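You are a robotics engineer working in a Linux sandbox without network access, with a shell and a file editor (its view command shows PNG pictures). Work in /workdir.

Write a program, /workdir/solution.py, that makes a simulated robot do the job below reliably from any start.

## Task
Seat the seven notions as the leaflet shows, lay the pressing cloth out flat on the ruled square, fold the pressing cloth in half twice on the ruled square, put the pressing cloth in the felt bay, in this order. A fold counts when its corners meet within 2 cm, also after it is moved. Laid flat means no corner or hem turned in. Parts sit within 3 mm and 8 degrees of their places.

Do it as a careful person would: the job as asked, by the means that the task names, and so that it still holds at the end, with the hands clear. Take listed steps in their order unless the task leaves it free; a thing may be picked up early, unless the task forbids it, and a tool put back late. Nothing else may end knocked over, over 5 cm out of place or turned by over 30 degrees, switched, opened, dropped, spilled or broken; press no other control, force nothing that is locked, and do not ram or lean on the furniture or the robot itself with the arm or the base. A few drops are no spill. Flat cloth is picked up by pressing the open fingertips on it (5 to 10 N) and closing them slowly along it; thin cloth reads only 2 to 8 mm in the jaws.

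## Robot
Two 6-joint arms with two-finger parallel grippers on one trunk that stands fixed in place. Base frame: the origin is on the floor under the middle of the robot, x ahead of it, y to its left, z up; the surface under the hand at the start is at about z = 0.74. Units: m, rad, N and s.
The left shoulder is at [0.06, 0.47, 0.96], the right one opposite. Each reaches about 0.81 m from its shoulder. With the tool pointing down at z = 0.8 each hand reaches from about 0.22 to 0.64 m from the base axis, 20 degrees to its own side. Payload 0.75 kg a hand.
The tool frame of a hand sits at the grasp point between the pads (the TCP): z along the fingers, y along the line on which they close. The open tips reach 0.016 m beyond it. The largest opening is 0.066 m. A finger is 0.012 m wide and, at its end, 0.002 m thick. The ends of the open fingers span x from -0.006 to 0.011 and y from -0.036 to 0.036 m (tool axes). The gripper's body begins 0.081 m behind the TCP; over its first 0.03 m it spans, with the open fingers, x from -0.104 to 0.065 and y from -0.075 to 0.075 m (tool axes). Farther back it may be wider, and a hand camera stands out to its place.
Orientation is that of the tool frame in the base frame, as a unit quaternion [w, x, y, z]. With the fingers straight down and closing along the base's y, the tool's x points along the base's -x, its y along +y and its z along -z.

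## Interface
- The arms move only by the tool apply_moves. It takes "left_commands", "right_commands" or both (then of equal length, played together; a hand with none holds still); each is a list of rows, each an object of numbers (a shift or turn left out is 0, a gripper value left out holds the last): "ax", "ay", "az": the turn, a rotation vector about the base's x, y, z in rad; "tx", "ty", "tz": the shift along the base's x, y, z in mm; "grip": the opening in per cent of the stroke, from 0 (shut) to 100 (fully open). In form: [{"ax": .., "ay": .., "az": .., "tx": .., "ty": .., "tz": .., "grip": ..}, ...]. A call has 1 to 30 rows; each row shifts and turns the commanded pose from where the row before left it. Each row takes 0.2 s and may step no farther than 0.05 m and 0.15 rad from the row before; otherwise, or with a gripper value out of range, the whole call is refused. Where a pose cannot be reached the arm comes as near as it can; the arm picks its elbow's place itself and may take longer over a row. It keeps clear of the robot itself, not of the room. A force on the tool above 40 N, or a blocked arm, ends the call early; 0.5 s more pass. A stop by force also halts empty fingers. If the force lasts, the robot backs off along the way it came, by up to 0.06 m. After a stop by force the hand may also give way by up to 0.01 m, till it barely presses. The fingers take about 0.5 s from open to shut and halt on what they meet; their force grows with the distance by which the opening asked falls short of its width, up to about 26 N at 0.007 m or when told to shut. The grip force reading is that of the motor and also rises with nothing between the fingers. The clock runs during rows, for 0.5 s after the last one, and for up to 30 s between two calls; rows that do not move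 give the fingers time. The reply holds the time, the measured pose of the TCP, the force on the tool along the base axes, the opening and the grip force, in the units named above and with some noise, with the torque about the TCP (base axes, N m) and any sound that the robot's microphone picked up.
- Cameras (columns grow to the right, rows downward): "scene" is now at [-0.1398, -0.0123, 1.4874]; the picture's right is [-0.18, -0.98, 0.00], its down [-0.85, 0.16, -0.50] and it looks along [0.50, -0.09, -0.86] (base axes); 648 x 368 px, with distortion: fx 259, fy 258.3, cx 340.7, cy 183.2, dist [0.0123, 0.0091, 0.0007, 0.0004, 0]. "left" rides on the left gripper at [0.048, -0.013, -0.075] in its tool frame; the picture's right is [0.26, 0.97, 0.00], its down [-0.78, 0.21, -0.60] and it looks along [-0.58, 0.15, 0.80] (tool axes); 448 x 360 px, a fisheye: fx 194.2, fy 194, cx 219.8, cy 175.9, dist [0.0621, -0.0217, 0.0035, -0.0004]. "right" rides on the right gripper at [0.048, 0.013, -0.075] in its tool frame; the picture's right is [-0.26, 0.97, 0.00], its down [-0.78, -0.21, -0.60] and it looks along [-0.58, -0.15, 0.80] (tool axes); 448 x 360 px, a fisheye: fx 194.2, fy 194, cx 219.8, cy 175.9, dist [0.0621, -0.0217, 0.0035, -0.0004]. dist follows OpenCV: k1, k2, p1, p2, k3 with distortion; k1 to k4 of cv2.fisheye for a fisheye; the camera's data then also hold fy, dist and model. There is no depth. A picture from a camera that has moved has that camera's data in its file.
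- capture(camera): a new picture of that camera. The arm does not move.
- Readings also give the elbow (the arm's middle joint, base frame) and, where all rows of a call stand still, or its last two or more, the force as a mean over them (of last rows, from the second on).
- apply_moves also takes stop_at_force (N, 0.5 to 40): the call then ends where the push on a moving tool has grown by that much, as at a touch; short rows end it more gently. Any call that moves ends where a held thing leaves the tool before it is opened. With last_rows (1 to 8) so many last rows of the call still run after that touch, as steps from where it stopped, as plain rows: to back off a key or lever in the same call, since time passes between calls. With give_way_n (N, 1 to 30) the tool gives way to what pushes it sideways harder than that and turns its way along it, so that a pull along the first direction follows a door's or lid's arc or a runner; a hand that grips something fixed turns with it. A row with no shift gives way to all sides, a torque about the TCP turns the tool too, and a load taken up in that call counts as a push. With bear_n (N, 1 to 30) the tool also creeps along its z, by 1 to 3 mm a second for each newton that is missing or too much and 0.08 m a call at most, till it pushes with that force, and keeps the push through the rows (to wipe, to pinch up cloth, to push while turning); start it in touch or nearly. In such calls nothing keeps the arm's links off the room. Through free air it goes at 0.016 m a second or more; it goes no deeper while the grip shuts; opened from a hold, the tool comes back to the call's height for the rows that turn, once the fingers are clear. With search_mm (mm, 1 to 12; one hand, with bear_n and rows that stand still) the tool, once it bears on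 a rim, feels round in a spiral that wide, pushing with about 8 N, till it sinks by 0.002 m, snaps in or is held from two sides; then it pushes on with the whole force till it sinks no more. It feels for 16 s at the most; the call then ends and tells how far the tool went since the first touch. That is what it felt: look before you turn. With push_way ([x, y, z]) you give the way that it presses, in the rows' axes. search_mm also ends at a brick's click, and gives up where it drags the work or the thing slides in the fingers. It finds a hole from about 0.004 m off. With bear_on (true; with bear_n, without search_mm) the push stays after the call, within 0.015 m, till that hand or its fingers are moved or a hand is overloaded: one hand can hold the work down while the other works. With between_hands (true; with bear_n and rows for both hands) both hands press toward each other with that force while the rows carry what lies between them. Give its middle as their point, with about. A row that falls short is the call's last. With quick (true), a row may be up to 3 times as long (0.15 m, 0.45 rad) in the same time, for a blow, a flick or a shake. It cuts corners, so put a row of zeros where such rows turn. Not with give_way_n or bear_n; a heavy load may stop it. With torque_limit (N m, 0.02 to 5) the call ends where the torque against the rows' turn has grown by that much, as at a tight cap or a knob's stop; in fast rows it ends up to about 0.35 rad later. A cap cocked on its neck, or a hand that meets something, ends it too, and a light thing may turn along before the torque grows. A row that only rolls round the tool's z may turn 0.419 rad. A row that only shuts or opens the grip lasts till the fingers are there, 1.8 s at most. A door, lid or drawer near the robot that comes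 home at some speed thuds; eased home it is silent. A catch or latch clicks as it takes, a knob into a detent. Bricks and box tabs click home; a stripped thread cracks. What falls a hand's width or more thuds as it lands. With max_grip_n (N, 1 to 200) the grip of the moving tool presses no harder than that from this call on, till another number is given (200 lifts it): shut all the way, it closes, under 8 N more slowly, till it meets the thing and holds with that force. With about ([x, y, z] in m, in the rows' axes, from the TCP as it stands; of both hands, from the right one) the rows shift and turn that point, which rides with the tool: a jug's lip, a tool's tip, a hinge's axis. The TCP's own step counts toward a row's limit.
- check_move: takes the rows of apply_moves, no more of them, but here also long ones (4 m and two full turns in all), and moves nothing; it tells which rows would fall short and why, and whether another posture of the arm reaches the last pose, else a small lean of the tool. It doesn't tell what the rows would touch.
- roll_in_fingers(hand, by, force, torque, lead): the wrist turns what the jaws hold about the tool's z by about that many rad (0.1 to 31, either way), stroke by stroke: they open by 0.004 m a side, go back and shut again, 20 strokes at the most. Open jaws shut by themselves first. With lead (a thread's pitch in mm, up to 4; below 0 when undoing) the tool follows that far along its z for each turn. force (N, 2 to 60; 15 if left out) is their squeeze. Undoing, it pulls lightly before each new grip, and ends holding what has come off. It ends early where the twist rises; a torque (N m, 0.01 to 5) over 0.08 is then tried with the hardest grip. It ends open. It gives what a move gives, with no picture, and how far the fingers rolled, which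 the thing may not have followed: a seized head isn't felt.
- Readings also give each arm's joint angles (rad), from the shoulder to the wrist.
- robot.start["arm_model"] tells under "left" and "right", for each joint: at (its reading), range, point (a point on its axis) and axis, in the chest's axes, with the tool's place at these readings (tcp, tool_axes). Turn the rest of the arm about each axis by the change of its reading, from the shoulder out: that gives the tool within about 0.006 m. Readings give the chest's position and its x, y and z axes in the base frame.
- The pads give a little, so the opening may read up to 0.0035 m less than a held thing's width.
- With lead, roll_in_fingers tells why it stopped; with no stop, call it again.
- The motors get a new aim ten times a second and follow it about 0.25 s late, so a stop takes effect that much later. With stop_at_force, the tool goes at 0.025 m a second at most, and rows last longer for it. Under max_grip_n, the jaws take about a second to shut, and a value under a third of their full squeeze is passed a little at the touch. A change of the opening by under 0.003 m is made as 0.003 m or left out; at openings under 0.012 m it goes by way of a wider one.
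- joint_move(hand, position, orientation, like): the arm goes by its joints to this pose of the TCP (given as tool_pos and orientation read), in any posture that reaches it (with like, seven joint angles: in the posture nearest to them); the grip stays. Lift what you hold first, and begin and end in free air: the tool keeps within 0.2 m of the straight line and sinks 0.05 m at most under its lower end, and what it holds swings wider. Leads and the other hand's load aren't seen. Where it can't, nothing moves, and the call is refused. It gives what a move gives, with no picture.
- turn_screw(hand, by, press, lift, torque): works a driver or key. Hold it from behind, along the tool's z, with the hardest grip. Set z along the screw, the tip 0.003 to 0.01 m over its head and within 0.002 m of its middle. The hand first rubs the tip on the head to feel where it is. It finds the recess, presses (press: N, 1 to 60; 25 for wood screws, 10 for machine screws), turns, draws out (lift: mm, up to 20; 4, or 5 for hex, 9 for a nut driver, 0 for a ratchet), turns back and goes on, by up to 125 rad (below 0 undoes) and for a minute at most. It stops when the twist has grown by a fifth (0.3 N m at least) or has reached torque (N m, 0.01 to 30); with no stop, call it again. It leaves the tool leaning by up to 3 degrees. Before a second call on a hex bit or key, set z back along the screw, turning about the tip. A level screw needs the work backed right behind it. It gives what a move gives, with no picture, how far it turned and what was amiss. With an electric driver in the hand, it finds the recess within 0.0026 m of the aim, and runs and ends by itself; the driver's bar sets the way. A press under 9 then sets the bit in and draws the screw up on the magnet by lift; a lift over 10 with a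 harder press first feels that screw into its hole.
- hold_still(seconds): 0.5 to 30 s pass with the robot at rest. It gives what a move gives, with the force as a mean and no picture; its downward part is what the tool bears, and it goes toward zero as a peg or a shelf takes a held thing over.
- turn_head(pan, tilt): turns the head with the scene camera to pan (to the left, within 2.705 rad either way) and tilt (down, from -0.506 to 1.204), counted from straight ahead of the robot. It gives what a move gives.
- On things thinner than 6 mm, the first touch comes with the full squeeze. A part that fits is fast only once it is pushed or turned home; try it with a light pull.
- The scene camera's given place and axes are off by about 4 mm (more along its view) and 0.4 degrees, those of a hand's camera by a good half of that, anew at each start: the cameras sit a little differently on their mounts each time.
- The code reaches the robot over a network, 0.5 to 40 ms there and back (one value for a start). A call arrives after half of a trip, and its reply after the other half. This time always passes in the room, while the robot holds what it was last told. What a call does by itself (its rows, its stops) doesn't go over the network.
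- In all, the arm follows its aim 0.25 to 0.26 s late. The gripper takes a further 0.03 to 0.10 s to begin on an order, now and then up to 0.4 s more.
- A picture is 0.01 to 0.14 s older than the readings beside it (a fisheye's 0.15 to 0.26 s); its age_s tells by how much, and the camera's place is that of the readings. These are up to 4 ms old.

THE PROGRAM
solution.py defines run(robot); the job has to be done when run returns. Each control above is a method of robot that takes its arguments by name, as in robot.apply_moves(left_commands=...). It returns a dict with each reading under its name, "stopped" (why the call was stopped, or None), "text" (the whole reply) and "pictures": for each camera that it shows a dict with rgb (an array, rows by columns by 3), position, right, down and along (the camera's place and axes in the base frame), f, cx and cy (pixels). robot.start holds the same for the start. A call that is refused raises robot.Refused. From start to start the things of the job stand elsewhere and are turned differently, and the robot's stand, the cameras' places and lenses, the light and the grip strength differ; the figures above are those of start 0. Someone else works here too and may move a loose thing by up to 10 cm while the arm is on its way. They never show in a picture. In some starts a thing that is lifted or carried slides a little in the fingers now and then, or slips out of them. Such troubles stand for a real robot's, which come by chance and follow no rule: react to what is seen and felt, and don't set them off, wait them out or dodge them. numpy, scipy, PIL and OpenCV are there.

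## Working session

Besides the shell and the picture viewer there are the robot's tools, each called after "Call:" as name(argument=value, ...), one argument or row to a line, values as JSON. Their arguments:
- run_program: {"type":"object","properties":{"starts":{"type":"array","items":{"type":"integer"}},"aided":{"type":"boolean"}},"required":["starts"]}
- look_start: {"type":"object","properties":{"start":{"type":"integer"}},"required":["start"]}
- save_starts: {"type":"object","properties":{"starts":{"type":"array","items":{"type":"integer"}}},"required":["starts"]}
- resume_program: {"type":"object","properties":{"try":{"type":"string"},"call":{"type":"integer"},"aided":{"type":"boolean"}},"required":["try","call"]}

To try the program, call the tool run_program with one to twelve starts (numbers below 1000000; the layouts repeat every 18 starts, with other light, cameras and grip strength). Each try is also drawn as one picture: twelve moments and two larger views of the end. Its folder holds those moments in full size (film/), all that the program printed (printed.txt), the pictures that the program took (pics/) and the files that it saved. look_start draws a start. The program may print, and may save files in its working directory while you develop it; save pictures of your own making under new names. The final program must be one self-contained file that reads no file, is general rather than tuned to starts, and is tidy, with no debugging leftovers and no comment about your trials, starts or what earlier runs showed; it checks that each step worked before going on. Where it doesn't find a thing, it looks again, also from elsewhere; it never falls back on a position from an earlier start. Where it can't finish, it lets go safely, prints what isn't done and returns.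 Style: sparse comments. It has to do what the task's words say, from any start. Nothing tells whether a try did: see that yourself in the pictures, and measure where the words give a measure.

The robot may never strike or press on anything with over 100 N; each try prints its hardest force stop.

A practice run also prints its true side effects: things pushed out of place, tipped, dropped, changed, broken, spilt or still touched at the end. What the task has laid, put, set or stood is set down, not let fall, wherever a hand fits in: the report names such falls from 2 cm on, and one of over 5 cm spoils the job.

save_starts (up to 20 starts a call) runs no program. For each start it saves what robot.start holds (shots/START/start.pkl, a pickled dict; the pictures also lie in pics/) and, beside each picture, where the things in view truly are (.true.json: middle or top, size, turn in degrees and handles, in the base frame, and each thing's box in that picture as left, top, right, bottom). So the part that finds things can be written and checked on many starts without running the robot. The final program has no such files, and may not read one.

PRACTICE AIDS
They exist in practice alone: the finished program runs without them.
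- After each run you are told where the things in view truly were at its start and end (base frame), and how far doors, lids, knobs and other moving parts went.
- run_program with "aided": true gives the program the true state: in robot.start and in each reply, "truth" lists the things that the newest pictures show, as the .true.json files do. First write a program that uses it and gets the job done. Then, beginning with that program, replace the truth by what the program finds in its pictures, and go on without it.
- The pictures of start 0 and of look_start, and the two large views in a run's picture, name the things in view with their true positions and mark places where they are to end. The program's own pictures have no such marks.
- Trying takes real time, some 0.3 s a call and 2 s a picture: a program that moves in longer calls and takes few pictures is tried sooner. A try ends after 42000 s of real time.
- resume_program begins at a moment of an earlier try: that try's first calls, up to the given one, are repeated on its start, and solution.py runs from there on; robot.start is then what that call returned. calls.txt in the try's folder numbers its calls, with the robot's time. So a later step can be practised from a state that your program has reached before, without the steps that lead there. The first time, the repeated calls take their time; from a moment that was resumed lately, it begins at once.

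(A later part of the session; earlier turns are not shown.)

Call:
resume_program(
  try="198_start66",
  call=218,
  aided=true,
)

```text
start 66: the program ran to its end; ended at 520 s after 65 calls; force stops 0; side effects: none; picture: runs/203_start66/film.png
truly, at the start (base frame, m): blue cotton reel middle [0.375, 0.069, 0.764], turned -90.0 degrees; red cotton reel middle [0.365, 0.268, 0.764], turned -70.0 degrees; black cotton reel middle [0.375, 0.197, 0.764], turned -90.0 degrees; tailors thimble middle [0.325, 0.063, 0.755], turned -112.0 degrees; round tape measure middle [0.258, 0.258, 0.755], turned -13.0 degrees; little pincushion middle [0.294, 0.141, 0.763], turned 36.0 degrees; chalk pen middle [0.43, 0.063, 0.772], turned 117.0 degrees; pressing cloth middle [0.52, 0.241, 0.756], its own corners [[0.473, 0.346, 0.741], [0.46, 0.2, 0.74], [0.578, 0.187, 0.741], [0.589, 0.336, 0.741]], 30% lying open; ruled square top [0.4, -0.18, 0.74], turned -90.0 degrees; felt bay top [0.475, -0.515, 0.748], turned -90.0 degrees; pink notions tray middle [0.325, 0.165, 0.746], turned -90.0 degrees; patched orange t-shirt middle [0.756, 0.221, 0.778], its own corners (two of the hem, then the upper outer ends) [[0.786, 0.198, 0.745], [0.728, 0.209, 0.745], [0.661, 0.188, 0.745], [0.806, 0.264, 0.745]], the middle of its top edge [0.721, 0.225, 0.804], 17% lying open; mending basket middle [0.745, 0.215, 0.767], turned -90.0 degrees; leaflet middle [0.705, -0.216, 0.873], turned -88.0 degrees
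truly, at the end (base frame, m): blue cotton reel middle [0.375, 0.069, 0.764], turned -90.0 degrees; red cotton reel middle [0.365, 0.268, 0.764], turned -70.0 degrees; black cotton reel middle [0.375, 0.197, 0.764], turned -90.0 degrees; tailors thimble middle [0.325, 0.063, 0.755], turned -112.0 degrees; round tape measure middle [0.258, 0.258, 0.755], turned -14.0 degrees; little pincushion middle [0.294, 0.141, 0.763], turned 36.0 degrees; chalk pen middle [0.452, 0.061, 0.748], turned 89.0 degrees; pressing cloth middle [0.503, -0.484, 0.752], its own corners [[0.582, -0.415, 0.749], [0.58, -0.425, 0.749], [0.582, -0.432, 0.762], [0.583, -0.431, 0.757]], 27% lying open; ruled square top [0.4, -0.18, 0.74], turned -90.0 degrees; felt bay top [0.475, -0.515, 0.748], turned -90.0 degrees; wooden fitting tray middle [0.41, -0.515, 0.758], turned -90.0 degrees; pink notions tray middle [0.325, 0.165, 0.746], turned -90.0 degrees
state at 401.7 401.7
== call 17 t 430.5 q
    [[159, -45, 4], [150, -42, 1], [156, -48, 14], [152, -49, 4]] top 19 [15]
    area 0.263 1.0 9 [([-9, 97], 10), ([23, -50], -6), ([155, -43], -9), ([161, 105], 11)]
== call 28 t 457.2 q
    [[84, 121, 4], [81, 112, 1], [86, 118, 14], [88, 115, 5]] top 19 [15]
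    area 0.272 1.0 11 [([-65, 111], 11), ([-53, -47], 7), ([102, -28], -8), ([88, 118], -1)]
42 take_by_fold True [0.0, 3.5]
== call 49 t 497.8 laid
    [[163, -253, 13], [158, -261, 9], [163, -267, 20], [163, -268, 13]] top 28 [15]
== call 65 t 520.0 q
    [[182, -235, 9], [180, -245, 9], [182, -252, 22], [183, -251, 17]] top 28 [21]
    area 0.0 0.0 None None
== call 65 t 520.0 stowed
    [[182, -235, 9], [180, -245, 9], [182, -252, 22], [183, -251, 17]] top 28 [21]
```

```bash
cd /workdir && cat > e71.py <<'EOF'
def peek(rig,p,tag):
    R=rig.right
    for yaw,lean in ((np.pi/2,[0,0.9]),(0.6,0.7*heading(0.6)[:2])):
        Rr=tool_axes(yaw,lean); pose=Pose(at_height(p,TABLE+0.022)-0.028*heading(yaw)-Rr@[0,0,TIP],Rr)
        rig.go(R,[R.pose.shifted(UP*np.clip(0.84-R.pose.p[2],0,1)),pose.shifted(UP*0.06),pose],width=OPENING,within=0.01); keep(tag,rig.look(R),spot=p)
    rig.park(R)
def body(robot):
    rig,L,R=resume(robot)
    c=survey(rig); brief('f2'); peek(rig,own(rig,2),'pk f2')
    draw_taut(rig,c); c=survey(rig); brief('taut'); peek(rig,own(rig,2),'pk taut')
EOF
./x.sh e71.py 198_start66; cat sq.py
```

```text
from dev import *
# sq.py RUN from to cols px : all views as top views
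ims=[]; px=int(sys.argv[5])
for v in views(sys.argv[1]):
    if int(sys.argv[2])<=v.call<=int(sys.argv[3]):
        plan=Plan(v.mat.p[0]+np.array([-0.2,0.2]),v.mat.p[1]+np.array([-0.2,0.2]),0.4/px,TABLE+0.002)
        im=np.ascontiguousarray(np.clip(plan.draw(v)*0.9,0,255).astype(np.uint8))
        if 'pressing cloth' in v.truth:
            C=np.array(v.truth['pressing cloth']['own_corners'])+v.mat.p-v.truth['ruled square']['top']
            for k,c in enumerate(plan.index(C)): cv2.circle(im,tuple(int(x) for x in c.round()),3,[(255,0,0),(255,160,0)][k%2],1)
        if v.fisheye:
            c=plan.index((v.pose*v.mount.inverse())([0,0,TIP])); cv2.drawMarker(im,tuple(int(x) for x in c.round()),(255,0,255),0,8)
        ims.append(label(np.ascontiguousarray(im[::-1,::-1]),f'{v.call} {v.tag[:22]}'))
show('a',montage(ims,int(sys.argv[4]),1.0))
```

Call:
resume_program(
  try="198_start66",
  call=218,
  aided=true,
)

```text
start 66: the program ran to its end; ended at 468 s after 41 calls; force stops 0; side effects: none; picture: runs/204_start66/film.png
truly, at the start (base frame, m): blue cotton reel middle [0.375, 0.069, 0.764], turned -90.0 degrees; red cotton reel middle [0.365, 0.268, 0.764], turned -70.0 degrees; black cotton reel middle [0.375, 0.197, 0.764], turned -90.0 degrees; tailors thimble middle [0.325, 0.063, 0.755], turned -112.0 degrees; round tape measure middle [0.258, 0.258, 0.755], turned -13.0 degrees; little pincushion middle [0.294, 0.141, 0.763], turned 36.0 degrees; chalk pen middle [0.43, 0.063, 0.772], turned 117.0 degrees; pressing cloth middle [0.52, 0.241, 0.756], its own corners [[0.473, 0.346, 0.741], [0.46, 0.2, 0.74], [0.578, 0.187, 0.741], [0.589, 0.336, 0.741]], 30% lying open; ruled square top [0.4, -0.18, 0.74], turned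 -90.0 degrees; felt bay top [0.475, -0.515, 0.748], turned -90.0 degrees; pink notions tray middle [0.325, 0.165, 0.746], turned -90.0 degrees; patched orange t-shirt middle [0.756, 0.221, 0.778], its own corners (two of the hem, then the upper outer ends) [[0.786, 0.198, 0.745], [0.728, 0.209, 0.745], [0.661, 0.188, 0.745], [0.806, 0.264, 0.745]], the middle of its top edge [0.721, 0.225, 0.804], 17% lying open; mending basket middle [0.745, 0.215, 0.767], turned -90.0 degrees; leaflet middle [0.705, -0.216, 0.873], turned -88.0 degrees
truly, at the end (base frame, m): blue cotton reel middle [0.375, 0.069, 0.764], turned -90.0 degrees; red cotton reel middle [0.365, 0.268, 0.764], turned -70.0 degrees; black cotton reel middle [0.375, 0.197, 0.764], turned -90.0 degrees; tailors thimble middle [0.325, 0.063, 0.755], turned -112.0 degrees; round tape measure middle [0.258, 0.258, 0.755], turned -14.0 degrees; little pincushion middle [0.294, 0.141, 0.763], turned 36.0 degrees; chalk pen middle [0.452, 0.061, 0.748], turned 89.0 degrees; pressing cloth middle [0.479, -0.158, 0.744], its own corners [[0.559, -0.223, 0.743], [0.551, -0.22, 0.741], [0.557, -0.226, 0.753], [0.554, -0.228, 0.744]], 26% lying open; ruled square top [0.4, -0.18, 0.74], turned -90.0 degrees; felt bay top [0.475, -0.515, 0.748], turned -90.0 degrees; wooden fitting tray middle [0.41, -0.515, 0.758], turned -90.0 degrees; pink notions tray middle [0.325, 0.165, 0.746], turned -90.0 degrees
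state at 401.7 401.7
4 f2 [[156, -44, 5], [148, -41, 1], [150, -35, 23], [149, -47, 6]] top z 23 [15.9, 15.9]
31 taut [[159, -43, 3], [151, -40, 1], [157, -46, 13], [154, -48, 4]] top z 19 [0.0, 0.0]
```

```bash
cd /workdir && cat > pk.py <<'EOF'
from dev import *
ims=[]
for r in sys.argv[1].split(','):
  for v in views(r):
    if v.tag.startswith('pk'):
        c=v.project(v.spot).round().astype(int); h=int(sys.argv[3]) if len(sys.argv)>3 else 70
        im=cv2.getRectSubPix(np.clip(v.rgb*0.9,0,255).astype(np.uint8),(2*h,2*h),(float(c[0]),float(c[1])))
        ims.append(label(cv2.resize(im,(360,360),interpolation=cv2.INTER_CUBIC),f'{r[9:]} {v.tag}'))
show('a',montage(ims,int(sys.argv[2]),1.0))
EOF
python3 pk.py 204_start66 4
```

```text
(no output)
```

View /workdir/view/a.png

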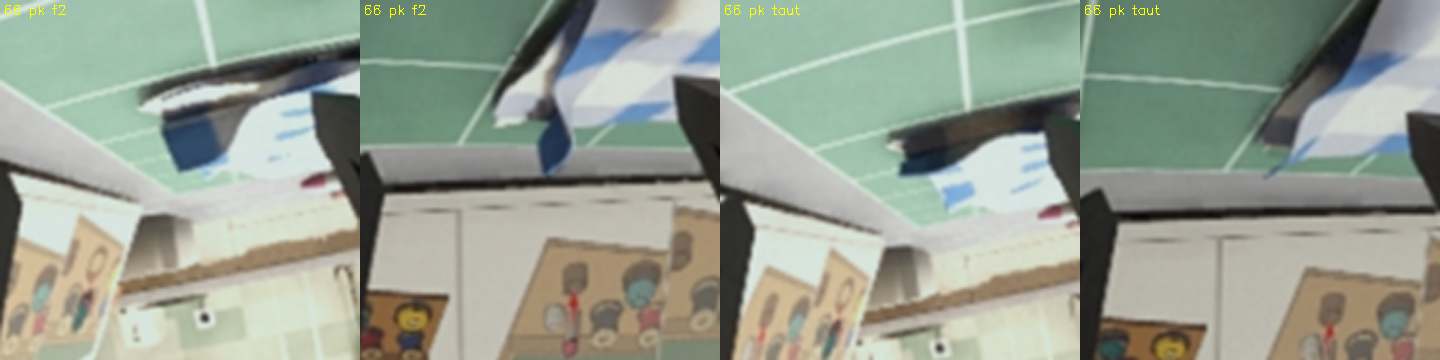

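```bash
cd /workdir && python3 - <<'EOF'
from sub import sub
import shutil
t=open('src/i_job.py').read(); a=t.index('def tidy_in_bay'); b=t.index('def lies_in_bay'); t=t[:a]+t[b:]; t=t.replace('            tidy_in_bay(rig)\n',''); open('src/i_job.py','w').write(t)
o=open('bak_src_202/h_fold.py').read(); t=open('src/h_fold.py').read()
t=t[:t.index('def brush_corner')]+o[o.index('def draw_taut'):]; open('src/h_fold.py','w').write(t)
shutil.copy('bak_src_202/d_cloth_sight.py','src/d_cloth_sight.py')
sub('e70.py',"wrap_fn('lay_in_bay',lambda r,*a:(RIG.park(*RIG.arms),RIG.scene(),note('laid')))\n","")
EOF
diff bak_src_202/h_fold.py src/h_fold.py | grep -c .; cat > e72.py <<'EOF'
def offs(tag):
    _scene(RIG); C=1e3*np.array(SPY.truth['pressing cloth']['own_corners']); D=(C[1:]-C[0]); D=np.c_[D[:,1],-D[:,0],D[:,2]].round().astype(int)
    print(SPY.n,tag,str(D.tolist()).replace(' ',''),'c0-tip',(C[0]-1e3*tip_of(RIG.right)).round(),'top',round(1e3*(SPY.truth['pressing cloth']['top_z']-TABLE)),'w',round(1e3*RIG.right.width,1))
_mv=Rig.move; _pl=Rig.play; LOUD=[0]
def mv(s,routes,*a,**k):
    if LOUD[0] and isinstance(routes.get(s.right),list) and len(routes[s.right])>3:
        return all([_mv(s,{s.right:p},*a,**k) for p in routes[s.right]])
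    return _mv(s,routes,*a,**k)
def pl(s,*a,**k):
    r=_pl(s,*a,**k)
    if LOUD[0]: offs('')
    return r
Rig.move=mv; Rig.play=pl
_t=take_by_fold
def take_by_fold(rig,c):
    mark(rig,'ready'); LOUD[0]=1; return _t(rig,c)
def body(robot):
    rig,L,R=resume(robot); rig.folded_side=np.array([-1.,0,0])
    stow(rig,survey(rig),NOTIONS)
EOF
./x.sh e72.py 198_start66
```

```text
35
```

Call:
resume_program(
  try="198_start66",
  call=218,
  aided=true,
)

```text
start 66: the program ran to its end; ended at 509 s after 83 calls; force stops 0; side effects: none; picture: runs/205_start66/film.png
truly, at the start (base frame, m): blue cotton reel middle [0.375, 0.069, 0.764], turned -90.0 degrees; red cotton reel middle [0.365, 0.268, 0.764], turned -70.0 degrees; black cotton reel middle [0.375, 0.197, 0.764], turned -90.0 degrees; tailors thimble middle [0.325, 0.063, 0.755], turned -112.0 degrees; round tape measure middle [0.258, 0.258, 0.755], turned -13.0 degrees; little pincushion middle [0.294, 0.141, 0.763], turned 36.0 degrees; chalk pen middle [0.43, 0.063, 0.772], turned 117.0 degrees; pressing cloth middle [0.52, 0.241, 0.756], its own corners [[0.473, 0.346, 0.741], [0.46, 0.2, 0.74], [0.578, 0.187, 0.741], [0.589, 0.336, 0.741]], 30% lying open; ruled square top [0.4, -0.18, 0.74], turned -90.0 degrees; felt bay top [0.475, -0.515, 0.748], turned -90.0 degrees; pink notions tray middle [0.325, 0.165, 0.746], turned -90.0 degrees; patched orange t-shirt middle [0.756, 0.221, 0.778], its own corners (two of the hem, then the upper outer ends) [[0.786, 0.198, 0.745], [0.728, 0.209, 0.745], [0.661, 0.188, 0.745], [0.806, 0.264, 0.745]], the middle of its top edge [0.721, 0.225, 0.804], 17% lying open; mending basket middle [0.745, 0.215, 0.767], turned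 -90.0 degrees; leaflet middle [0.705, -0.216, 0.873], turned -88.0 degrees
truly, at the end (base frame, m): blue cotton reel middle [0.375, 0.069, 0.764], turned -90.0 degrees; red cotton reel middle [0.365, 0.268, 0.764], turned -70.0 degrees; black cotton reel middle [0.375, 0.197, 0.764], turned -90.0 degrees; tailors thimble middle [0.325, 0.063, 0.755], turned -112.0 degrees; round tape measure middle [0.258, 0.258, 0.755], turned -14.0 degrees; little pincushion middle [0.294, 0.141, 0.763], turned 36.0 degrees; chalk pen middle [0.452, 0.061, 0.748], turned 89.0 degrees; pressing cloth middle [0.471, -0.495, 0.752], its own corners [[0.551, -0.424, 0.755], [0.547, -0.434, 0.749], [0.547, -0.439, 0.768], [0.552, -0.438, 0.753]], 27% lying open; ruled square top [0.4, -0.18, 0.74], turned -90.0 degrees; felt bay top [0.475, -0.515, 0.748], turned -90.0 degrees; wooden fitting tray middle [0.41, -0.515, 0.758], turned -90.0 degrees; pink notions tray middle [0.325, 0.165, 0.746], turned -90.0 degrees
state at 401.7 401.7
== call 33 t 460.2 ready
35  [[-8,4,-3],[-5,4,17],[-6,-4,1]] c0-tip [ 78. 154. -97.] top 21 w 65.9
39  [[-8,4,-3],[-5,4,17],[-6,-4,1]] c0-tip [ 75. 152. -34.] top 21 w 65.9
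41  [[-8,4,-3],[-5,4,17],[-6,-4,1]] c0-tip [ 75. 147. -27.] top 21 w 65.9
43  [[-8,4,-3],[-5,4,17],[-6,-4,1]] c0-tip [ 75. 146. -27.] top 21 w 65.6
45  [[-8,4,-3],[-5,4,17],[-6,-4,1]] c0-tip [ 75. 146. -27.] top 21 w 65.6
47  [[-8,4,-3],[-5,4,17],[-6,-4,1]] c0-tip [ 75. 145. -27.] top 21 w 65.9
49  [[-8,4,-3],[-5,4,17],[-6,-4,1]] c0-tip [ 72. 132. -27.] top 21 w 65.6
51  [[-8,4,-3],[-5,4,17],[-6,-4,0]] c0-tip [ 71. 126. -27.] top 21 w 65.6
53  [[-8,5,-3],[-5,5,17],[-6,-3,1]] c0-tip [ 83. 115. -27.] top 21 w 65.6
55  [[-8,5,-3],[-5,5,17],[-7,-3,0]] c0-tip [ 82. 115. -28.] top 21 w 65.9
57  [[-8,5,-3],[-5,5,17],[-7,-3,0]] c0-tip [ 82. 119. -27.] top 21 w 65.9
59  [[-8,5,-3],[-5,5,17],[-7,-3,0]] c0-tip [ 79. 121. -28.] top 21 w 65.9
61  [[-7,5,-4],[-8,4,16],[-8,-2,0]] c0-tip [ 81. 135.  -5.] top 21 w 2.4
64  [[-7,5,-4],[-9,4,15],[-10,-2,-1]] c0-tip [ 81. 131. -28.] top 36 w 2.4
66  [[-8,4,-3],[-9,4,16],[-10,-3,0]] c0-tip [ 73. 112. -67.] top 74 w 2.4
68  [[-8,5,-3],[-9,7,17],[-12,-2,0]] c0-tip [ 79. 119. -65.] top 73 w 2.4
70  [[-2,5,-17],[-13,4,6],[-10,0,-7]] c0-tip [ 84. 113. -33.] top 62 w 2.4
72  [[-9,4,-6],[-14,4,13],[-14,0,-2]] c0-tip [ 81. 134. -27.] top 45 w 2.4
74  [[-10,4,-6],[-15,4,13],[-14,-1,-2]] c0-tip [ 81. 136.  -1.] top 28 w 2.4
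76  [[-10,4,-6],[-15,4,13],[-14,-1,-2]] c0-tip [ 82. 127.  -3.] top 28 w 15.9
79  [[-10,4,-6],[-15,4,13],[-14,-1,-2]] c0-tip [ 78. 187. -81.] top 28 w 15.9
81  [[-10,4,-6],[-15,4,13],[-14,-1,-2]] c0-tip [ 216.   81. -260.] top 28 w 15.9
```

```bash
cd /workdir && python3 - <<'EOF'
from sub import sub
sub('H',"- ahead * self.FROM_END\n        return ends","- ahead * (self.FROM_END - 0.002)\n        return ends")
EOF
./lg.sh 197 61 lay_out 26; echo; ./lg.sh 202 145 lay_out 24; cat t_flat.py; python3 t_flat.py 'range(185,203)' | tail -40 | cut -c1-200
```

```text
85 lay_out True [1.6,2.2]
 diags seen [413,376] true [414. 328.] [252. 239. 285. 286.]
109 square_up True [0.0,0.0]
 diags seen [412,362] true [414. 328.] [252. 239. 285. 286.]
112 square_up False [0.0,0.0]
115 close_look ([180,141],4,2) [65.9,0.0]
 115 t 218.0 flat
 [[188,145,7],[-62,115,1],[-137,-112,1],[147,-138,1]] top 18 []
 area 0.904 0.9 10 [([-115,103],6),([-133,-109],-1),([154,-139],5),([188,149],14)]
118 first_fold False [65.9,65.9]
 [call 125 stop] stopped in row 4 (left hand): the arm was blocked (hand on the other arm); the commanded pose is now the measured one []
 diags seen [407,390] true [424. 351.] [261. 266. 289. 287.]
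155 square_up True [0.0,0.0]
 diags seen [408,380] true [424. 351.] [261. 266. 289. 287.]
158 square_up False [0.0,0.0]
161 close_look ([-107,139],21,860) [65.9,0.0]
174 sweep_out None [13.0,0.0]
 diags seen [382,398] true [401. 363.] [256. 262. 287. 278.]
177 square_up False [13.0,0.0]
180 close_look ([-130,157],25,808) [65.9,0.0]
193 sweep_out None [12.8,0.0]
 diags seen [386,398] true [414. 359.] [261. 264. 290. 283.]
204 square_up True [0.0,0.0]
 diags seen [395,392] true [414. 359.] [261. 264. 290. 283.]
207 square_up False [0.0,0.0]
210 close_look ([-127,119],32,747) [65.9,0.0]

556 lay_out True [1.4,1.7]
 diags seen [395,412] true [416. 358.] [279. 282. 272. 265.]
577 square_up True [0.0,0.0]
 diags seen [398,408] true [416. 358.] [279. 282. 272. 265.]
580 square_up False [0.0,0.0]
583 close_look ([-143,143],14,166) [66.1,0.0]
596 sweep_out None [13.4,0.0]
 diags seen [398,423] true [414. 373.] [283. 289. 276. 267.]
599 square_up False [13.4,0.0]
602 close_look ([-155,156],19,198) [66.1,0.0]
615 sweep_out None [12.9,0.0]
 diags seen [389,425] true [407. 383.] [287. 289. 277. 265.]
618 square_up False [12.9,0.0]
621 close_look ([147,-124],15,318) [12.9,65.8]
632 sweep_out None [0.0,13.2]
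 diags seen [390,425] true [407. 381.] [287. 289. 275. 264.]
635 square_up False [0.0,13.2]
638 close_look ([151,-126],18,385) [0.0,65.8]
651 sweep_out None [0.0,12.9]
 diags seen [390,423] true [407. 378.] [288. 289. 271. 263.]
654 square_up False [0.0,12.9]
657 close_look ([156,-124],18,396) [0.0,65.8]
670 sweep_out None [0.0,13.2]
 diags seen [390,424] true [407. 377.] [288. 290. 269. 263.]
import re,glob,sys,numpy as np
f=lambda a:str(np.round(a).astype(int).tolist()).replace(' ','')
n=lambda v:np.linalg.norm(v[...,:2],axis=-1)
for d in sorted(glob.glob(f'runs/{sys.argv[1]}_*')):
    L=open(d+'/log.txt').read().split('\n'); acts=''
    for i,l in enumerate(L):
        m=re.match(r'\d+ (sweep_out|draw_out|square_up True|close_look \(.*?\], (.*?)\)|stretch\w*)',l)
        if m: acts+=' '+(m[2].replace(', ','/') if m[2] else m[1][:2])
        if re.match(r'== call \d+ t \S+ flat',l) and '[[' in L[i+1]:
            F=np.array(eval(L[i+1].split(' top')[0])); print(d[5:8],d[14:],l.split()[2],f(n(F-np.roll(F,-1,0))),'diag',f(n(F[:2]-F[2:])),'z',f(F[:,2]),'top',L[i+1].split('top')[1].split()[0],acts); acts=''
```

```bash
cd /workdir && for s in 145 146; do echo "## $s"; grep -v "diags\|not (\|release_cloth\|put_down\|square_up\|area" runs/202_start$s/log.txt | awk '/flat NO/{p=1} p' | sed 's/, /,/g; s/  */ /g; s/the force on the tool changed.*/force/; s/== call//' | cut -c1-150 | head -64; done; python3 st2.py 202_start145,202_start146 8 200
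```

```text
## 145
## 146
```

View /workdir/view/a.png

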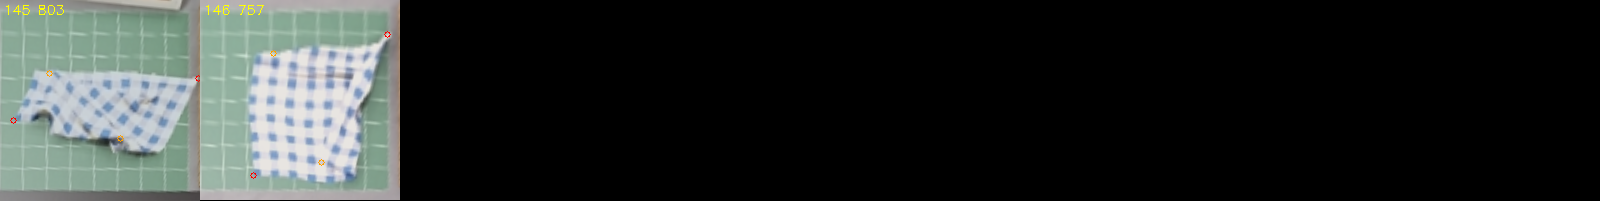

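```bash
cd /workdir && cat st2.py; for s in 145 146; do echo "## $s"; grep "choose_pair\|pinch \|lay_out\|flat\|shift\|take_two" runs/202_start$s/log.txt | sed 's/, /,/g; s/  */ /g; s/drift.*w / /; s/== call//' | cut -c1-130 | head -40; done; python3 st2.py 202_start145:0+1+2+3+4+5+6+7,202_start146:0+1+2+3+4+5+6+7 8 200
```

```text
from dev import *
# st2.py RUN[,RUN..] cols px : last scene picture of each run
ims=[]; px=int(sys.argv[3])
for r in sys.argv[1].split(','):
    r,*k=r.split(':')
    V=[v for v in views(r) if not v.fisheye]
    for v in [V[int(i)] for i in (k[0].split('+') if k else [-1])]:
        plan=Plan(v.mat.p[0]+np.array([-0.2,0.2]),v.mat.p[1]+np.array([-0.21,0.19]),0.4/px,TABLE+0.003)
        im=np.ascontiguousarray(np.clip(plan.draw(v)*0.9,0,255).astype(np.uint8))
        if 'pressing cloth' in v.truth:
            C=np.array(v.truth['pressing cloth']['own_corners'])+v.mat.p-v.truth['ruled square']['top']
            for k,c in enumerate(plan.index(C)): cv2.circle(im,tuple(int(x) for x in c.round()),3,[(255,0,0),(255,160,0)][k%2],1)
        ims.append(label(np.ascontiguousarray(im[::-1,::-1]),f'{r[-3:]} {v.call}'))
show('a',montage(ims,int(sys.argv[2]),1.0))
## 145
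513 shift_cloth None [0.0,24.6]
523 shift_cloth None [0.0,0.0]
526 choose_pair ([([-47,160],(0,0),0.3),([122,85],(0,1),0.28)],array([0.,0.,0.])) [0.0,0.0]
538 pinch right [90. 72. 1.] yaw 86 lean 8  0.0017 True
551 pinch left [-21. 143. 0.] yaw -86 lean 0  0.0014 True
551 take_two_corners True [1.4,1.7]
556 lay_out True [1.4,1.7]
 676 t 1027.7 flat
679 choose_pair ([([-152,157],(1,0),0.38),([135,161],(0,0),0.57)],array([0.,0.,0.])) [0.0,66.1]
692 pinch right [121. 151. 3.] yaw 53 lean 30  0.0014 True
704 pinch left [-106. 124. 1.] yaw -32 lean 8  0.0017 True
704 take_two_corners True [1.7,1.4]
709 lay_out True [1.1,1.7]
 748 t 1172.0 flat
756 shift_cloth None [0.0,0.0]
759 choose_pair ([([-127,111],(1,1),0.21),([-127,-188],(0,0),1.51)],array([0.,0.,0.])) [0.0,0.0]
771 pinch left [-112. 93. 0.] yaw -52 lean 0  0.0017 True
783 pinch right [-137. -137. 0.] yaw 18 lean 0  0.0014 True
783 take_two_corners True [1.7,1.4]
787 lay_out False [1.7,0.0]
800 shift_cloth None [0.0,0.0]
803 choose_pair ([([63,120],(1,0),0.88),([-100,-136],(0,0),1.3)],array([0.,0.,0.])) [0.0,0.0]
815 pinch left [ 45. 109. 3.] yaw 9 lean 30  0.0017 True
827 take_two_corners False [1.7,65.8]
## 146
499 shift_cloth None [0.0,24.8]
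509 shift_cloth None [0.0,0.0]
518 shift_cloth None [0.0,0.0]
521 choose_pair ([([-143,149],(0,0),0.22),([86,141],(0,1),0.13)],array([0.,0.,0.])) [0.0,0.0]
533 pinch right [ 58. 118. 3.] yaw 93 lean 34  0.0019 True
545 pinch left [-148. 122. 0.] yaw -26 lean 0  0.0015 True
545 take_two_corners True [1.5,1.9]
550 lay_out True [1.5,1.9]
 627 t 982.9 flat
630 choose_pair ([([-113,108],(1,0),1.27),([-155,-113],(1,1),0.26)],array([0.,0.,0.])) [65.9,0.0]
642 pinch left [-100. 85. 1.] yaw -55 lean 8  0.0026 True
658 pinch right [-185. -48. 1.] yaw 104 lean 11  0.0 False
668 pinch right [-184. -53. 1.] yaw 100 lean 8  0.0 False
678 pinch right [-182. -64. 0.] yaw 94 lean 4  0.0 False
678 take_two_corners False [2.6,0.0]
691 shift_cloth None [0.0,0.0]
694 choose_pair ([([-108,119],(0,0),1.48),([113,116],(0,0),1.1)],array([0.,0.,0.])) [0.0,0.0]
706 pinch right [105. 107. 3.] yaw 72 lean 34  0.0081 True
725 pinch left [-59. 81. 2.] yaw -89 lean 15  0.003 True
725 take_two_corners True [3.0,8.1]
730 lay_out True [3.0,1.9]
 745 t 1208.8 flat
754 shift_cloth None [0.0,0.0]
757 choose_pair ([([-153,83],(1,1),0.24),([98,72],(1,0),1.07)],array([0.,0.,0.])) [0.0,0.0]
769 pinch right [71. 67. 2.] yaw 47 lean 15  0.0019 True
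782 pinch left [-120. 53. 2.] yaw -24 lean 15  0.0019 True
782 take_two_corners True [1.9,1.5]
788 lay_out False [1.9,1.5]
```

View /workdir/view/a.png

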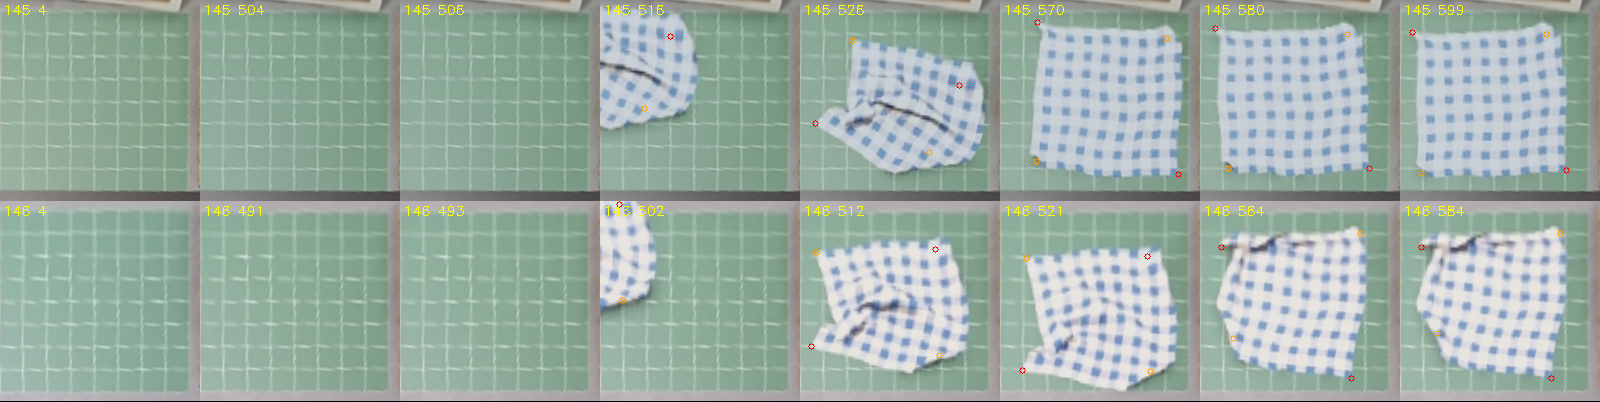

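```bash
cd /workdir && cat t_pair.py; python3 t_pair.py 176 | cut -c1-150 | tail -90; python3 st2.py 202_start145:11+12+13+14+15+16+17+18,202_start146:9+10+11+12+13+14+15 8 200
```

```text
import re,glob,sys,numpy as np
np.set_printoptions(precision=0,suppress=True,linewidth=200)
rows=[]
for f in sorted(glob.glob('runs/*_start*/log.txt')):
    if int(f[5:8])<int(sys.argv[1]): continue
    t=open(f).read(); parts=t.split(' take_two_corners '); 
    for k in range(len(parts)-1):
        m=re.findall(r'choose_pair (\(\[.*\]), array',parts[k])
        if not m: continue
        (a,ba,ma),(b,bb,mb)=eval(m[-1][1:]); a,b=np.array(a),np.array(b)
        P=re.findall(r'pinch (\w)\w+ (\[.*?\]) .* w (\S+) (\w+)',parts[k].split('choose_pair')[-1])
        after=parts[k+1].split('choose_pair')[0]
        s=re.search(r'true \[.*?\] (\[.*\])',after); n=len(re.findall('sweep_out|draw_out',after)); ok='first_fold' in after
        fl=re.search(r'flat\n.*\n\s+area (\S+)',after)
        rows.append((k>0,round(np.degrees(np.arctan2(b[0]-a[0],a[1]-b[1]))),f"{f[5:8]}/{f[14:-8]} r{k} span {np.linalg.norm(a-b):.0f} {a}{ba[0]}{ba[1]} {b}{bb[0]}{bb[1]} {''.join(p[0] for p in P)} {s and s[1]} sw{n} {fl and fl[1]} {'OK' if ok else '--'}"))
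for r in sorted(rows): print(r[1],re.sub(r'\.(?=[ \]])','',re.sub(' +',' ',r[2])))
-97 194/65 r0 span 177 [ 84 122]01 [-91 145]00 rl [259 228 277 242] sw0 0.835 --
32 182/51 r0 span 195 [ 18 146]00 [121 -19]01 rl None sw1 0.961 --
44 182/48 r0 span 237 [-12 183]00 [153 13]01 rl None sw2 0.989 --
45 198/74 r0 span 174 [ 24 177]00 [148 55]01 rl [280 278 293 297] sw1 0.961 OK
49 177/51 r0 span 265 [-55 187]00 [146 14]01 rl None sw1 0.966 OK
50 197/67 r0 span 241 [-41 184]00 [143 29]01 rl [292 276 293 292] sw0 0.957 OK
51 182/43 r0 span 161 [ 8 169]00 [134 68]01 rl None sw2 0.951 --
51 197/57 r0 span 161 [ 3 144]00 [128 42]01 rl [279 280 290 288] sw1 0.943 OK
51 197/66 r0 span 217 [-27 178]00 [141 41]01 rl [283 284 289 287] sw3 0.922 OK
52 198/67 r0 span 151 [ -6 146]00 [113 53]01 rl [278 282 294 286] sw2 0.957 OK
53 182/45 r0 span 166 [ 3 176]00 [136 77]01 rl None sw1 0.981 --
53 198/57 r0 span 158 [ 0 153]00 [126 58]01 rl [279 278 292 297] sw1 0.946 OK
55 198/66 r0 span 194 [-32 159]00 [126 47]01 rl [278 280 290 296] sw1 0.957 OK
55 198/70 r0 span 228 [-46 184]00 [140 53]01 rl [282 280 294 297] sw2 0.899 OK
56 198/59 r0 span 170 [-25 144]00 [117 50]01 rl [274 273 292 296] sw1 0.969 OK
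56 198/68 r0 span 224 [-42 178]00 [145 54]01 rl [283 280 293 296] sw1 0.972 OK
58 182/49 r0 span 155 [ 2 179]00 [134 97]01 rl None sw1 0.936 --
58 182/50 r0 span 181 [-37 152]00 [117 57]01 rl None sw1 0.994 --
59 182/47 r0 span 173 [-39 145]00 [110 57]01 rl None sw1 0.969 --
60 198/71 r0 span 163 [-29 146]00 [113 65]01 rl [251 257 294 289] sw1 0.815 --
61 177/42 r0 span 198 [-56 153]00 [117 57]01 rl None sw1 0.957 OK
61 182/39 r0 span 177 [-29 164]00 [126 78]01 rl None sw1 0.948 --
61 202/65 r0 span 211 [-72 150]00 [113 48]01 rl [269 277 282 274] sw2 0.985 OK
62 177/50 r0 span 190 [-40 153]00 [128 64]01 rl None sw2 0.927 --
62 182/52 r0 span 235 [-73 171]00 [134 60]01 rl None sw1 0.977 --
62 194/54 r0 span 186 [-54 157]00 [110 69]01 rl [283 279 295 300] sw1 0.98 OK
62 202/66 r0 span 225 [-65 160]00 [134 56]01 rl [283 282 290 287] sw1 0.964 OK
63 177/41 r0 span 171 [-44 154]00 [109 77]01 rl None sw1 0.937 OK
63 177/46 r0 span 186 [-46 151]00 [120 68]01 rl None sw2 0.926 --
63 177/53 r0 span 179 [-45 149]00 [114 67]01 rl None sw1 0.935 OK
63 194/60 r0 span 173 [-49 152]00 [105 74]01 rl [278 281 293 291] sw1 0.985 OK
63 194/64 r0 span 195 [-54 158]00 [120 71]01 rl [283 281 290 298] sw1 0.959 OK
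64 177/43 r0 span 169 [-46 147]00 [106 73]01 rl None sw1 0.952 OK
64 194/57 r0 span 220 [-64 176]00 [133 79]01 rl [281 282 291 298] sw1 0.94 OK
64 194/59 r0 span 174 [-52 143]00 [104 67]01 rl [281 282 294 295] sw2 0.937 OK
64 194/61 r0 span 189 [-58 151]00 [112 69]01 rl [279 283 293 293] sw2 0.98 OK
65 182/44 r0 span 186 [-54 157]00 [114 77]01 rl None sw1 0.979 --
65 202/147 r0 span 220 [-65 177]00 [134 83]01 rl [285 283 294 294] sw2 0.952 OK
65 202/150 r0 span 186 [-42 164]00 [127 86]01 rl [280 280 286 289] sw1 0.954 OK
65 202/151 r0 span 194 [-63 153]00 [112 70]01 rl [280 280 296 292] sw3 0.964 OK
66 197/61 r0 span 159 [-39 150]00 [106 85]01 rl [252 239 285 286] sw3 0.904 OK
66 202/144 r0 span 170 [-52 148]00 [103 79]01 rl [283 281 295 299] sw1 0.955 OK
66 202/145 r0 span 185 [-47 160]00 [122 85]01 rl [279 282 272 265] sw5 0.94 --
67 198/58 r0 span 209 [-71 157]00 [121 75]01 rl [279 279 292 292] sw1 0.989 OK
68 177/44 r0 span 227 [-87 157]00 [123 71]01 rl None sw1 0.97 OK
68 177/49 r0 span 167 [-52 149]00 [103 86]01 rl None sw1 0.92 --
68 198/61 r0 span 172 [-38 187]00 [121 122]01 rl [271 274 279 286] sw4 0.934 OK
70 177/45 r0 span 188 [-52 147]00 [124 82]01 rl None sw2 0.91 --
70 194/63 r0 span 174 [-40 149]00 [123 89]01 rl [278 251 267 299] sw4 0.959 OK
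70 197/58 r0 span 186 [-54 152]00 [121 89]01 rl [281 278 293 295] sw2 0.953 OK
71 177/39 r0 span 217 [-85 160]00 [120 88]01 rl None sw2 0.895 --
71 194/55 r0 span 171 [-45 172]00 [116 115]01 rl [280 278 294 295] sw2 0.89 --
73 194/58 r0 span 187 [-69 148]00 [109 92]01 rl [280 279 293 294] sw1 0.978 OK
73 197/68 r0 span 180 [-71 155]00 [101 102]01 rl [280 280 293 297] sw3 0.995 --
73 202/69 r0 span 200 [-82 150]00 [109 91]01 rl [281 276 293 296] sw3 0.919 OK
74 198/65 r0 span 93 [-96 152]00 [ -7 126]01 r None sw0 None --
76 182/40 r0 span 171 [-60 148]00 [106 107]01 rl None sw1 0.995 --
78 194/56 r0 span 196 [-91 149]00 [101 108]01 rl [280 277 292 296] sw1 0.926 OK
82 182/37 r0 span 184 [-85 177]00 [ 97 151]01 rl None sw1 0.952 --
88 202/146 r0 span 229 [-143 149]00 [ 86 141]01 rl [182 249 290 280] sw3 0.828 --
91 177/38 r0 span 214 [-145 136]00 [ 69 138]01 rl None sw2 0.938 OK
-32 202/145 r3 span 303 [ 63 120]10 [-100 -136]00 l None sw0 None --
-12 177/45 r1 span 291 [-79 131]10 [-137 -154]11 lr None sw0 None --
-12 177/50 r1 span 293 [-80 137]10 [-142 -149]11 llr None sw3 0.937 --
-11 202/146 r1 span 225 [-113 108]10 [-155 -113]11 lrrr None sw0 None --
-10 198/65 r1 span 298 [-109 152]00 [-163 -141]11 lr None sw0 0.691 --
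-8 177/39 r1 span 292 [-93 142]10 [-135 -147]11 llr None sw2 0.891 --
-7 202/147 r2 span 153 [-81 41]00 [ -99 -111]11 l None sw0 None --
-2 177/46 r1 span 289 [-129 148]10 [-141 -141]11 llr None sw0 0.964 OK
-2 177/49 r1 span 299 [-125 137]10 [-134 -162]11 lr None sw2 0.937 OK
0 202/145 r2 span 299 [-127 111]11 [-127 -188]00 lr None sw0 None --
6 198/71 r1 span 301 [107 147]00 [ 136 -153]01 lr [281 262 293 294] sw2 0.95 OK
48 202/147 r3 span 229 [-64 99]00 [106 -55]01 rlll None sw0 None --
55 177/44 r1 span 215 [-130 44]00 [ 46 -79]11 l None sw0 None --
71 202/147 r1 span 227 [-102 29]00 [113 -43]10 lr None sw0 None --
87 202/146 r3 span 251 [-153 83]11 [98 72]10 rl None sw0 None --
89 177/51 r1 span 255 [-136 52]11 [119 48]10 rrl None sw0 0.523 --
89 202/146 r2 span 221 [-108 119]00 [113 116]00 rl None sw0 0.686 --
91 202/145 r1 span 287 [-152 157]10 [135 161]00 rl [288 129 271 269] sw0 0.709 --
```

View /workdir/view/a.png

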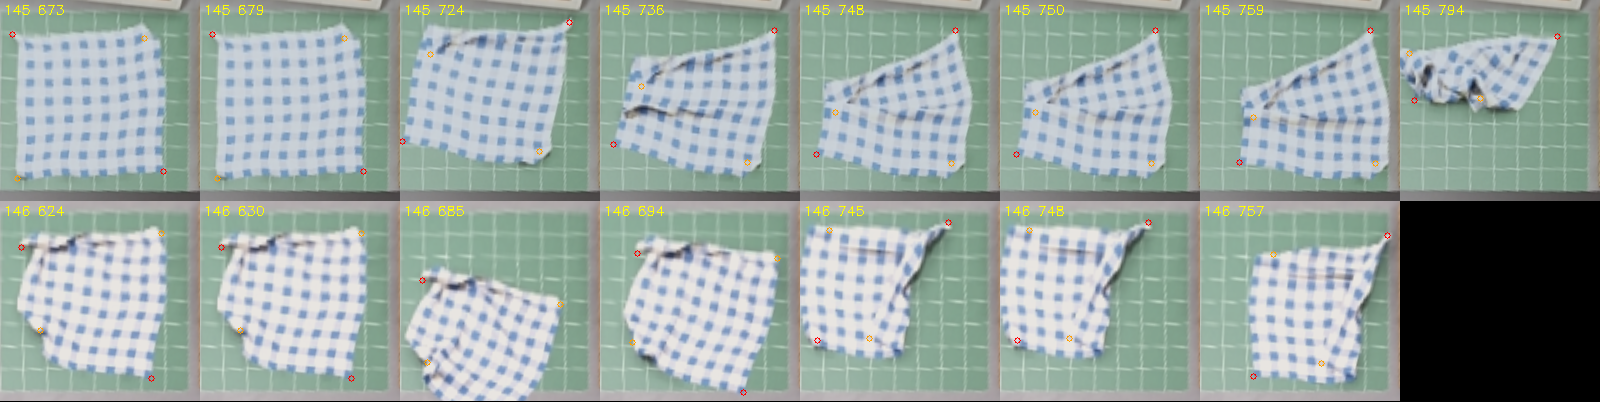

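```bash
cd /workdir && cat dev.py | head -60; cat > t_area.py <<'EOF'
from dev import *
for r in sorted(glob.glob('runs/*_start*')):
    if int(r[5:8]) not in eval(sys.argv[1]): continue
    try: V=[v for v in views(r[5:]) if 'survey<smooth' in v.tag]
    except Exception: continue
    out=[]
    for v in V[:1]:
        c=ClothMap(v,v.mat); C=c.sheet(); out.append((round(c.area/0.09,2),C and (1e3*sides_of(C)).round().astype(int).tolist()))
    if out: print(r[5:],out,'first_fold' in open(r+'/log.txt').read())
EOF
python3 t_area.py 194,197,198,202
```

```text
import glob, pickle, json, sys
def source(parts=None):
    return "\n\n".join(open(f).read() for f in sorted(glob.glob('/workdir/src/*.py')) if parts is None or f.split('/')[-1][0] in parts)
exec(compile(source(),'merged','exec'))
open('/workdir/view/merged.py','w').write(source())
from mont import montage
np.set_printoptions(precision=4,suppress=True,linewidth=170)
def loadpic(f):
    p=json.load(open(f[:-4]+'.json')); p['rgb']=cv2.imread(f)[:,:,::-1].copy(); return p
def show(f,rgb): cv2.imwrite('/workdir/view/'+f+'.png',np.ascontiguousarray(np.clip(rgb,0,255).astype(np.uint8)[:,:,::-1]))
def truth(s):
    t={}
    for c in ['scene','left','right']:
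        for th in json.load(open(f'/workdir/shots/{s}/pics/000_{c}.true.json'))['things']: t[th['name']]=th
    return t
def shot(s): return pickle.load(open(f'/workdir/shots/{s}/start.pkl','rb'))
def qR(q): return Rotation.from_quat([q[1],q[2],q[3],q[0]]).as_matrix()
def big(rgb,S): return cv2.resize(np.clip(rgb,0,255).astype(np.uint8),None,fx=S,fy=S,interpolation=cv2.INTER_CUBIC)
def dots(im,uv,S,col=(255,0,0),r=1):
    for u in np.reshape(uv,(-1,2)):
        if np.all(abs(u)<5000): cv2.circle(im,tuple((((u+0.5)*S-0.5)*16).astype(int)),int(r*16),col,-1,cv2.LINE_AA,4)
def views(run):
    L,S=pickle.load(open((glob.glob(f'/workdir/runs/{run}/log.pkl')+glob.glob(f'/workdir/runs/{run}*/log.pkl'))[0],'rb')); out=[]
    for d in L:
        v=View.__new__(View); v.opening=OPENING; v.rgb=cv2.imdecode(np.frombuffer(d['jpg'],np.uint8),1).astype(np.float32)/d.get('scale',1); v.pose=Pose(d['p'],d['R'])
        for k in d:
            if k not in ('p','R','jpg'): setattr(v,k,d[k])
        if 'mount' in d: v.mount=Pose(*d['mount'])
        v.mat=Pose(*d['mat']) if d.get('mat') else Pose(*S[max(S)]['mat']) if S else None
        out.append(v)
    return out
def topview(v,xs,ys,cell,z=TABLE): return Plan(xs,ys,cell,z).draw(v)[::-1,::-1].copy()
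def label(im,t):
    im=np.ascontiguousarray(np.clip(im,0,255).astype(np.uint8)); cv2.putText(im,str(t),(3,14),0,0.45,(255,255,0),1); return im
def upright(v): return v.rgb[::-1,::-1] if v.fisheye else v.rgb
def zoom(v,c,half=0.04,n=240):
    z=unit(c-v.pose.p); x=unit(np.cross(z,UP)); y=np.cross(z,x)
    g=np.linspace(-half,half,n); pts=c+g[None,:,None]*x+g[:,None,None]*y
    return np.clip(cv2.remap(v.rgb,v.project(pts).astype(np.float32),None,cv2.INTER_CUBIC),0,255).astype(np.uint8), pts
def tpos(v,n,key='centre'): return np.array(v.truth[n][key])+v.mat.p-v.truth['ruled square']['top']
NAMES=['blue cotton reel','red cotton reel','black cotton reel','tailors thimble','round tape measure','little pincushion','chalk pen']
```

```bash
cd /workdir && sed -i "s/if 'survey<smooth' in v.tag\]/if not v.fisheye and v.call>int(re.search(r'(\\\\d+) lay_out',open(r+'\/log.txt').read())[1])]/" t_area.py && python3 t_area.py 194,197,198,202 | sed 's/_start/\//; s/np.float64//; s/[][(),]//g' | paste - - - | cut -c1-200
```

```text
194/54 0.97 289 291 288 292 True	194/55 0.94 286 292 281 278 False	194/56 0.94 288 289 283 285 True
194/57 0.93 289 287 277 282 True	194/58 0.97 292 295 287 289 True	194/59 0.99 289 291 287 286 True
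194/60 0.97 290 297 290 293 True	194/61 0.97 290 301 301 291 True	194/63 0.96 289 284 286 291 True
194/64 0.95 289 286 283 290 True	194/65 0.79 269 281 231 296 False	197/57 0.92 283 280 273 280 True
197/58 0.97 292 296 286 291 True	197/61 0.91 285 298 291 308 True	197/66 0.95 289 287 274 287 True
197/67 0.96 286 290 285 281 True	197/68 0.98 294 297 286 293 False	198/57 0.93 285 285 275 278 True
198/58 0.97 291 298 286 286 True	198/59 0.95 287 288 288 286 True	198/61 0.94 287 294 302 287 True
198/65 0.69 344 250 345 240 False	198/66 0.95 292 287 279 282 True	198/67 0.95 290 288 277 287 True
198/68 0.98 292 294 287 290 True	198/70 0.95 287 288 280 282 True	198/71 0.96 286 299 295 265 True
198/74 0.96 290 290 283 289 True	202/144 0.95 289 290 284 285 True	202/145 0.93 291 292 276 282 False
202/146 0.84 279 299 286 301 False	202/147 0.99 294 298 289 291 True	202/150 0.92 289 291 294 282 True
202/151 0.96 292 292 285 288 True	202/65 0.97 293 294 259 286 True	202/66 0.96 292 286 275 295 True
202/69 0.96 288 289 280 285 True		
```

```bash
cd /workdir && python3 - <<'EOF'
from sub import sub
t=open('src/g_cloth.py').read()
a=t.index('def take_two_corners'); b=t.index('def cloth_place')
t=t[:a]+'''def crowded(rig, a, b, way):
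    """Whether the hand on one of these corners would be in the way of the other."""
    left, right = (corner_pose(arm, corner, way, surroundings(rig)) for arm, corner in zip(rig.arms, (a, b)))
    if left is None or right is None or length(a.p - b.p) < (0.21 if a.p[1] - b.p[1] < 0.06 else 0.245):
        return True
    return min(apart(left.shifted(UP * z), right, OPENING) for z in np.linspace(-0.1, 0.1, 5)) < 0.015


def take_two_corners(rig, a, b, way):
    """Takes the corners one after the other and lifts the first to its hand's side, early if the other needs the room."""
    def lift_aside():
        if length(a.p - b.p) < 0.235 or a.p[1] - b.p[1] < 0.19:
            rig.move({first: [first.over(p + UP * 0.06, yaw_and_lean(first.pose.R)[0]) for p in (own.p, aside)]}, 0.015)

    orders = []
    for (first, own), (second, other) in itertools.permutations(zip(rig.arms, (a, b))):
        orders.append((other.p + 0.235 * unit(unit(own.p - other.p) + [0, 1.2 * first.side, 0]), first, own, second, other))
    aside, first, own, second, other = min(orders, key=lambda order: length(order[0] - rig.mat.p))
    early = crowded(rig, a, b, way)
    if not take_corner(rig, first, own, way, surroundings(rig)):
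        return False
    if early:
        lift_aside()
    if not take_corner(rig, second, other, way, surroundings(rig) + hand_solids(first.pose)):
        return False
    if not early:
        lift_aside()
    return all(map(holds_cloth, rig.arms))


'''+t[b:]
open('src/g_cloth.py','w').write(t)
sub('H','''def apart(poses, width=0.0):
    a, b = poses.values()
    return min(clearance(a, width, hand_solids(b)), clearance(b, width, hand_solids(a)))


''','')
sub('H','apart(self.poses, OPENING)','apart(*self.poses.values(), OPENING)')
sub('B','''def tool_axes(''','''def apart(a, b, width):
    return min(clearance(a, width, hand_solids(b)), clearance(b, width, hand_solids(a)))


def tool_axes(''')
sub('G','if corners is None or cloth.area < 0.72 * CLOTH ** 2:','if corners is None or cloth.area < 0.86 * CLOTH ** 2:')
sub('G','return cloth if cloth.area > 0.87 * CLOTH ** 2 and cloth.dent(corners) < 0.014 else None','return cloth if cloth.dent(corners) < 0.014 else None')
sub('G','''    cloth = bring_onto_mat(rig, [np.interp(rig.mat.p[0], [0.45, 0.5], [-0.025, -0.045]), -0.02], 0.025)
''','''    if rig.folded_side is None:
        cloth = bring_onto_mat(rig, [np.interp(rig.mat.p[0], [0.45, 0.5], [-0.025, -0.045]), -0.02], 0.028)
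    else:
        cloth = bring_onto_mat(rig, [0, 0], 0.035)
''')
sub('G','''        if rig.folded_side is not None:
            side''','''        doubt += 2.5 * max(0.0, 0.3 - (a.p[1] - b.p[1]) / span)
        if rig.folded_side is not None:
            side''')
EOF
grep -n "apart(" src/*.py; cat > e73.py <<'EOF'
_cp=choose_pair; WANT=[None]
def choose_pair(rig,cloth):
    if WANT[0] is not None:
        c=copy.copy(cloth); C=[k for k in cloth.corners() if (k.p-cloth.plan.points[cloth.mask].mean(0))[:2]@WANT[0]>0.08]; c.corners=lambda:C
        r=_cp(rig,c)
        if r: return r
    return _cp(rig,cloth)
def chain(robot):
    global NOTIONS
    rig,L,R=begin(robot); NOTIONS=the_notions(); find_tray(rig,NOTIONS); make_room(rig,NOTIONS)
    todo=[(-1,0),(0,1)][::1 if int(abs(robot.start['right_tool_pos'][0])*1e4)%2 else -1]
    for k in range(4):
        ok=hang_and_lay(rig) and smooth(rig); WANT[0]=None
        if ok:
            if not todo: return
            WANT[0]=todo.pop(0); BRIEF2.append('>>'+('near' if WANT[0][0] else 'left'))
EOF
cat e70.py e73.py > e74.py; ./p.sh e74.py '' 'Q=dict(brief=1)'
```

```text
src/b_robot.py:39:def apart(a, b, width):
src/g_cloth.py:287:    return min(apart(left.shifted(UP * z), right, OPENING) for z in np.linspace(-0.1, 0.1, 5)) < 0.015
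src/h_fold.py:19:            if apart(*self.poses.values(), OPENING) > 0.02:
```

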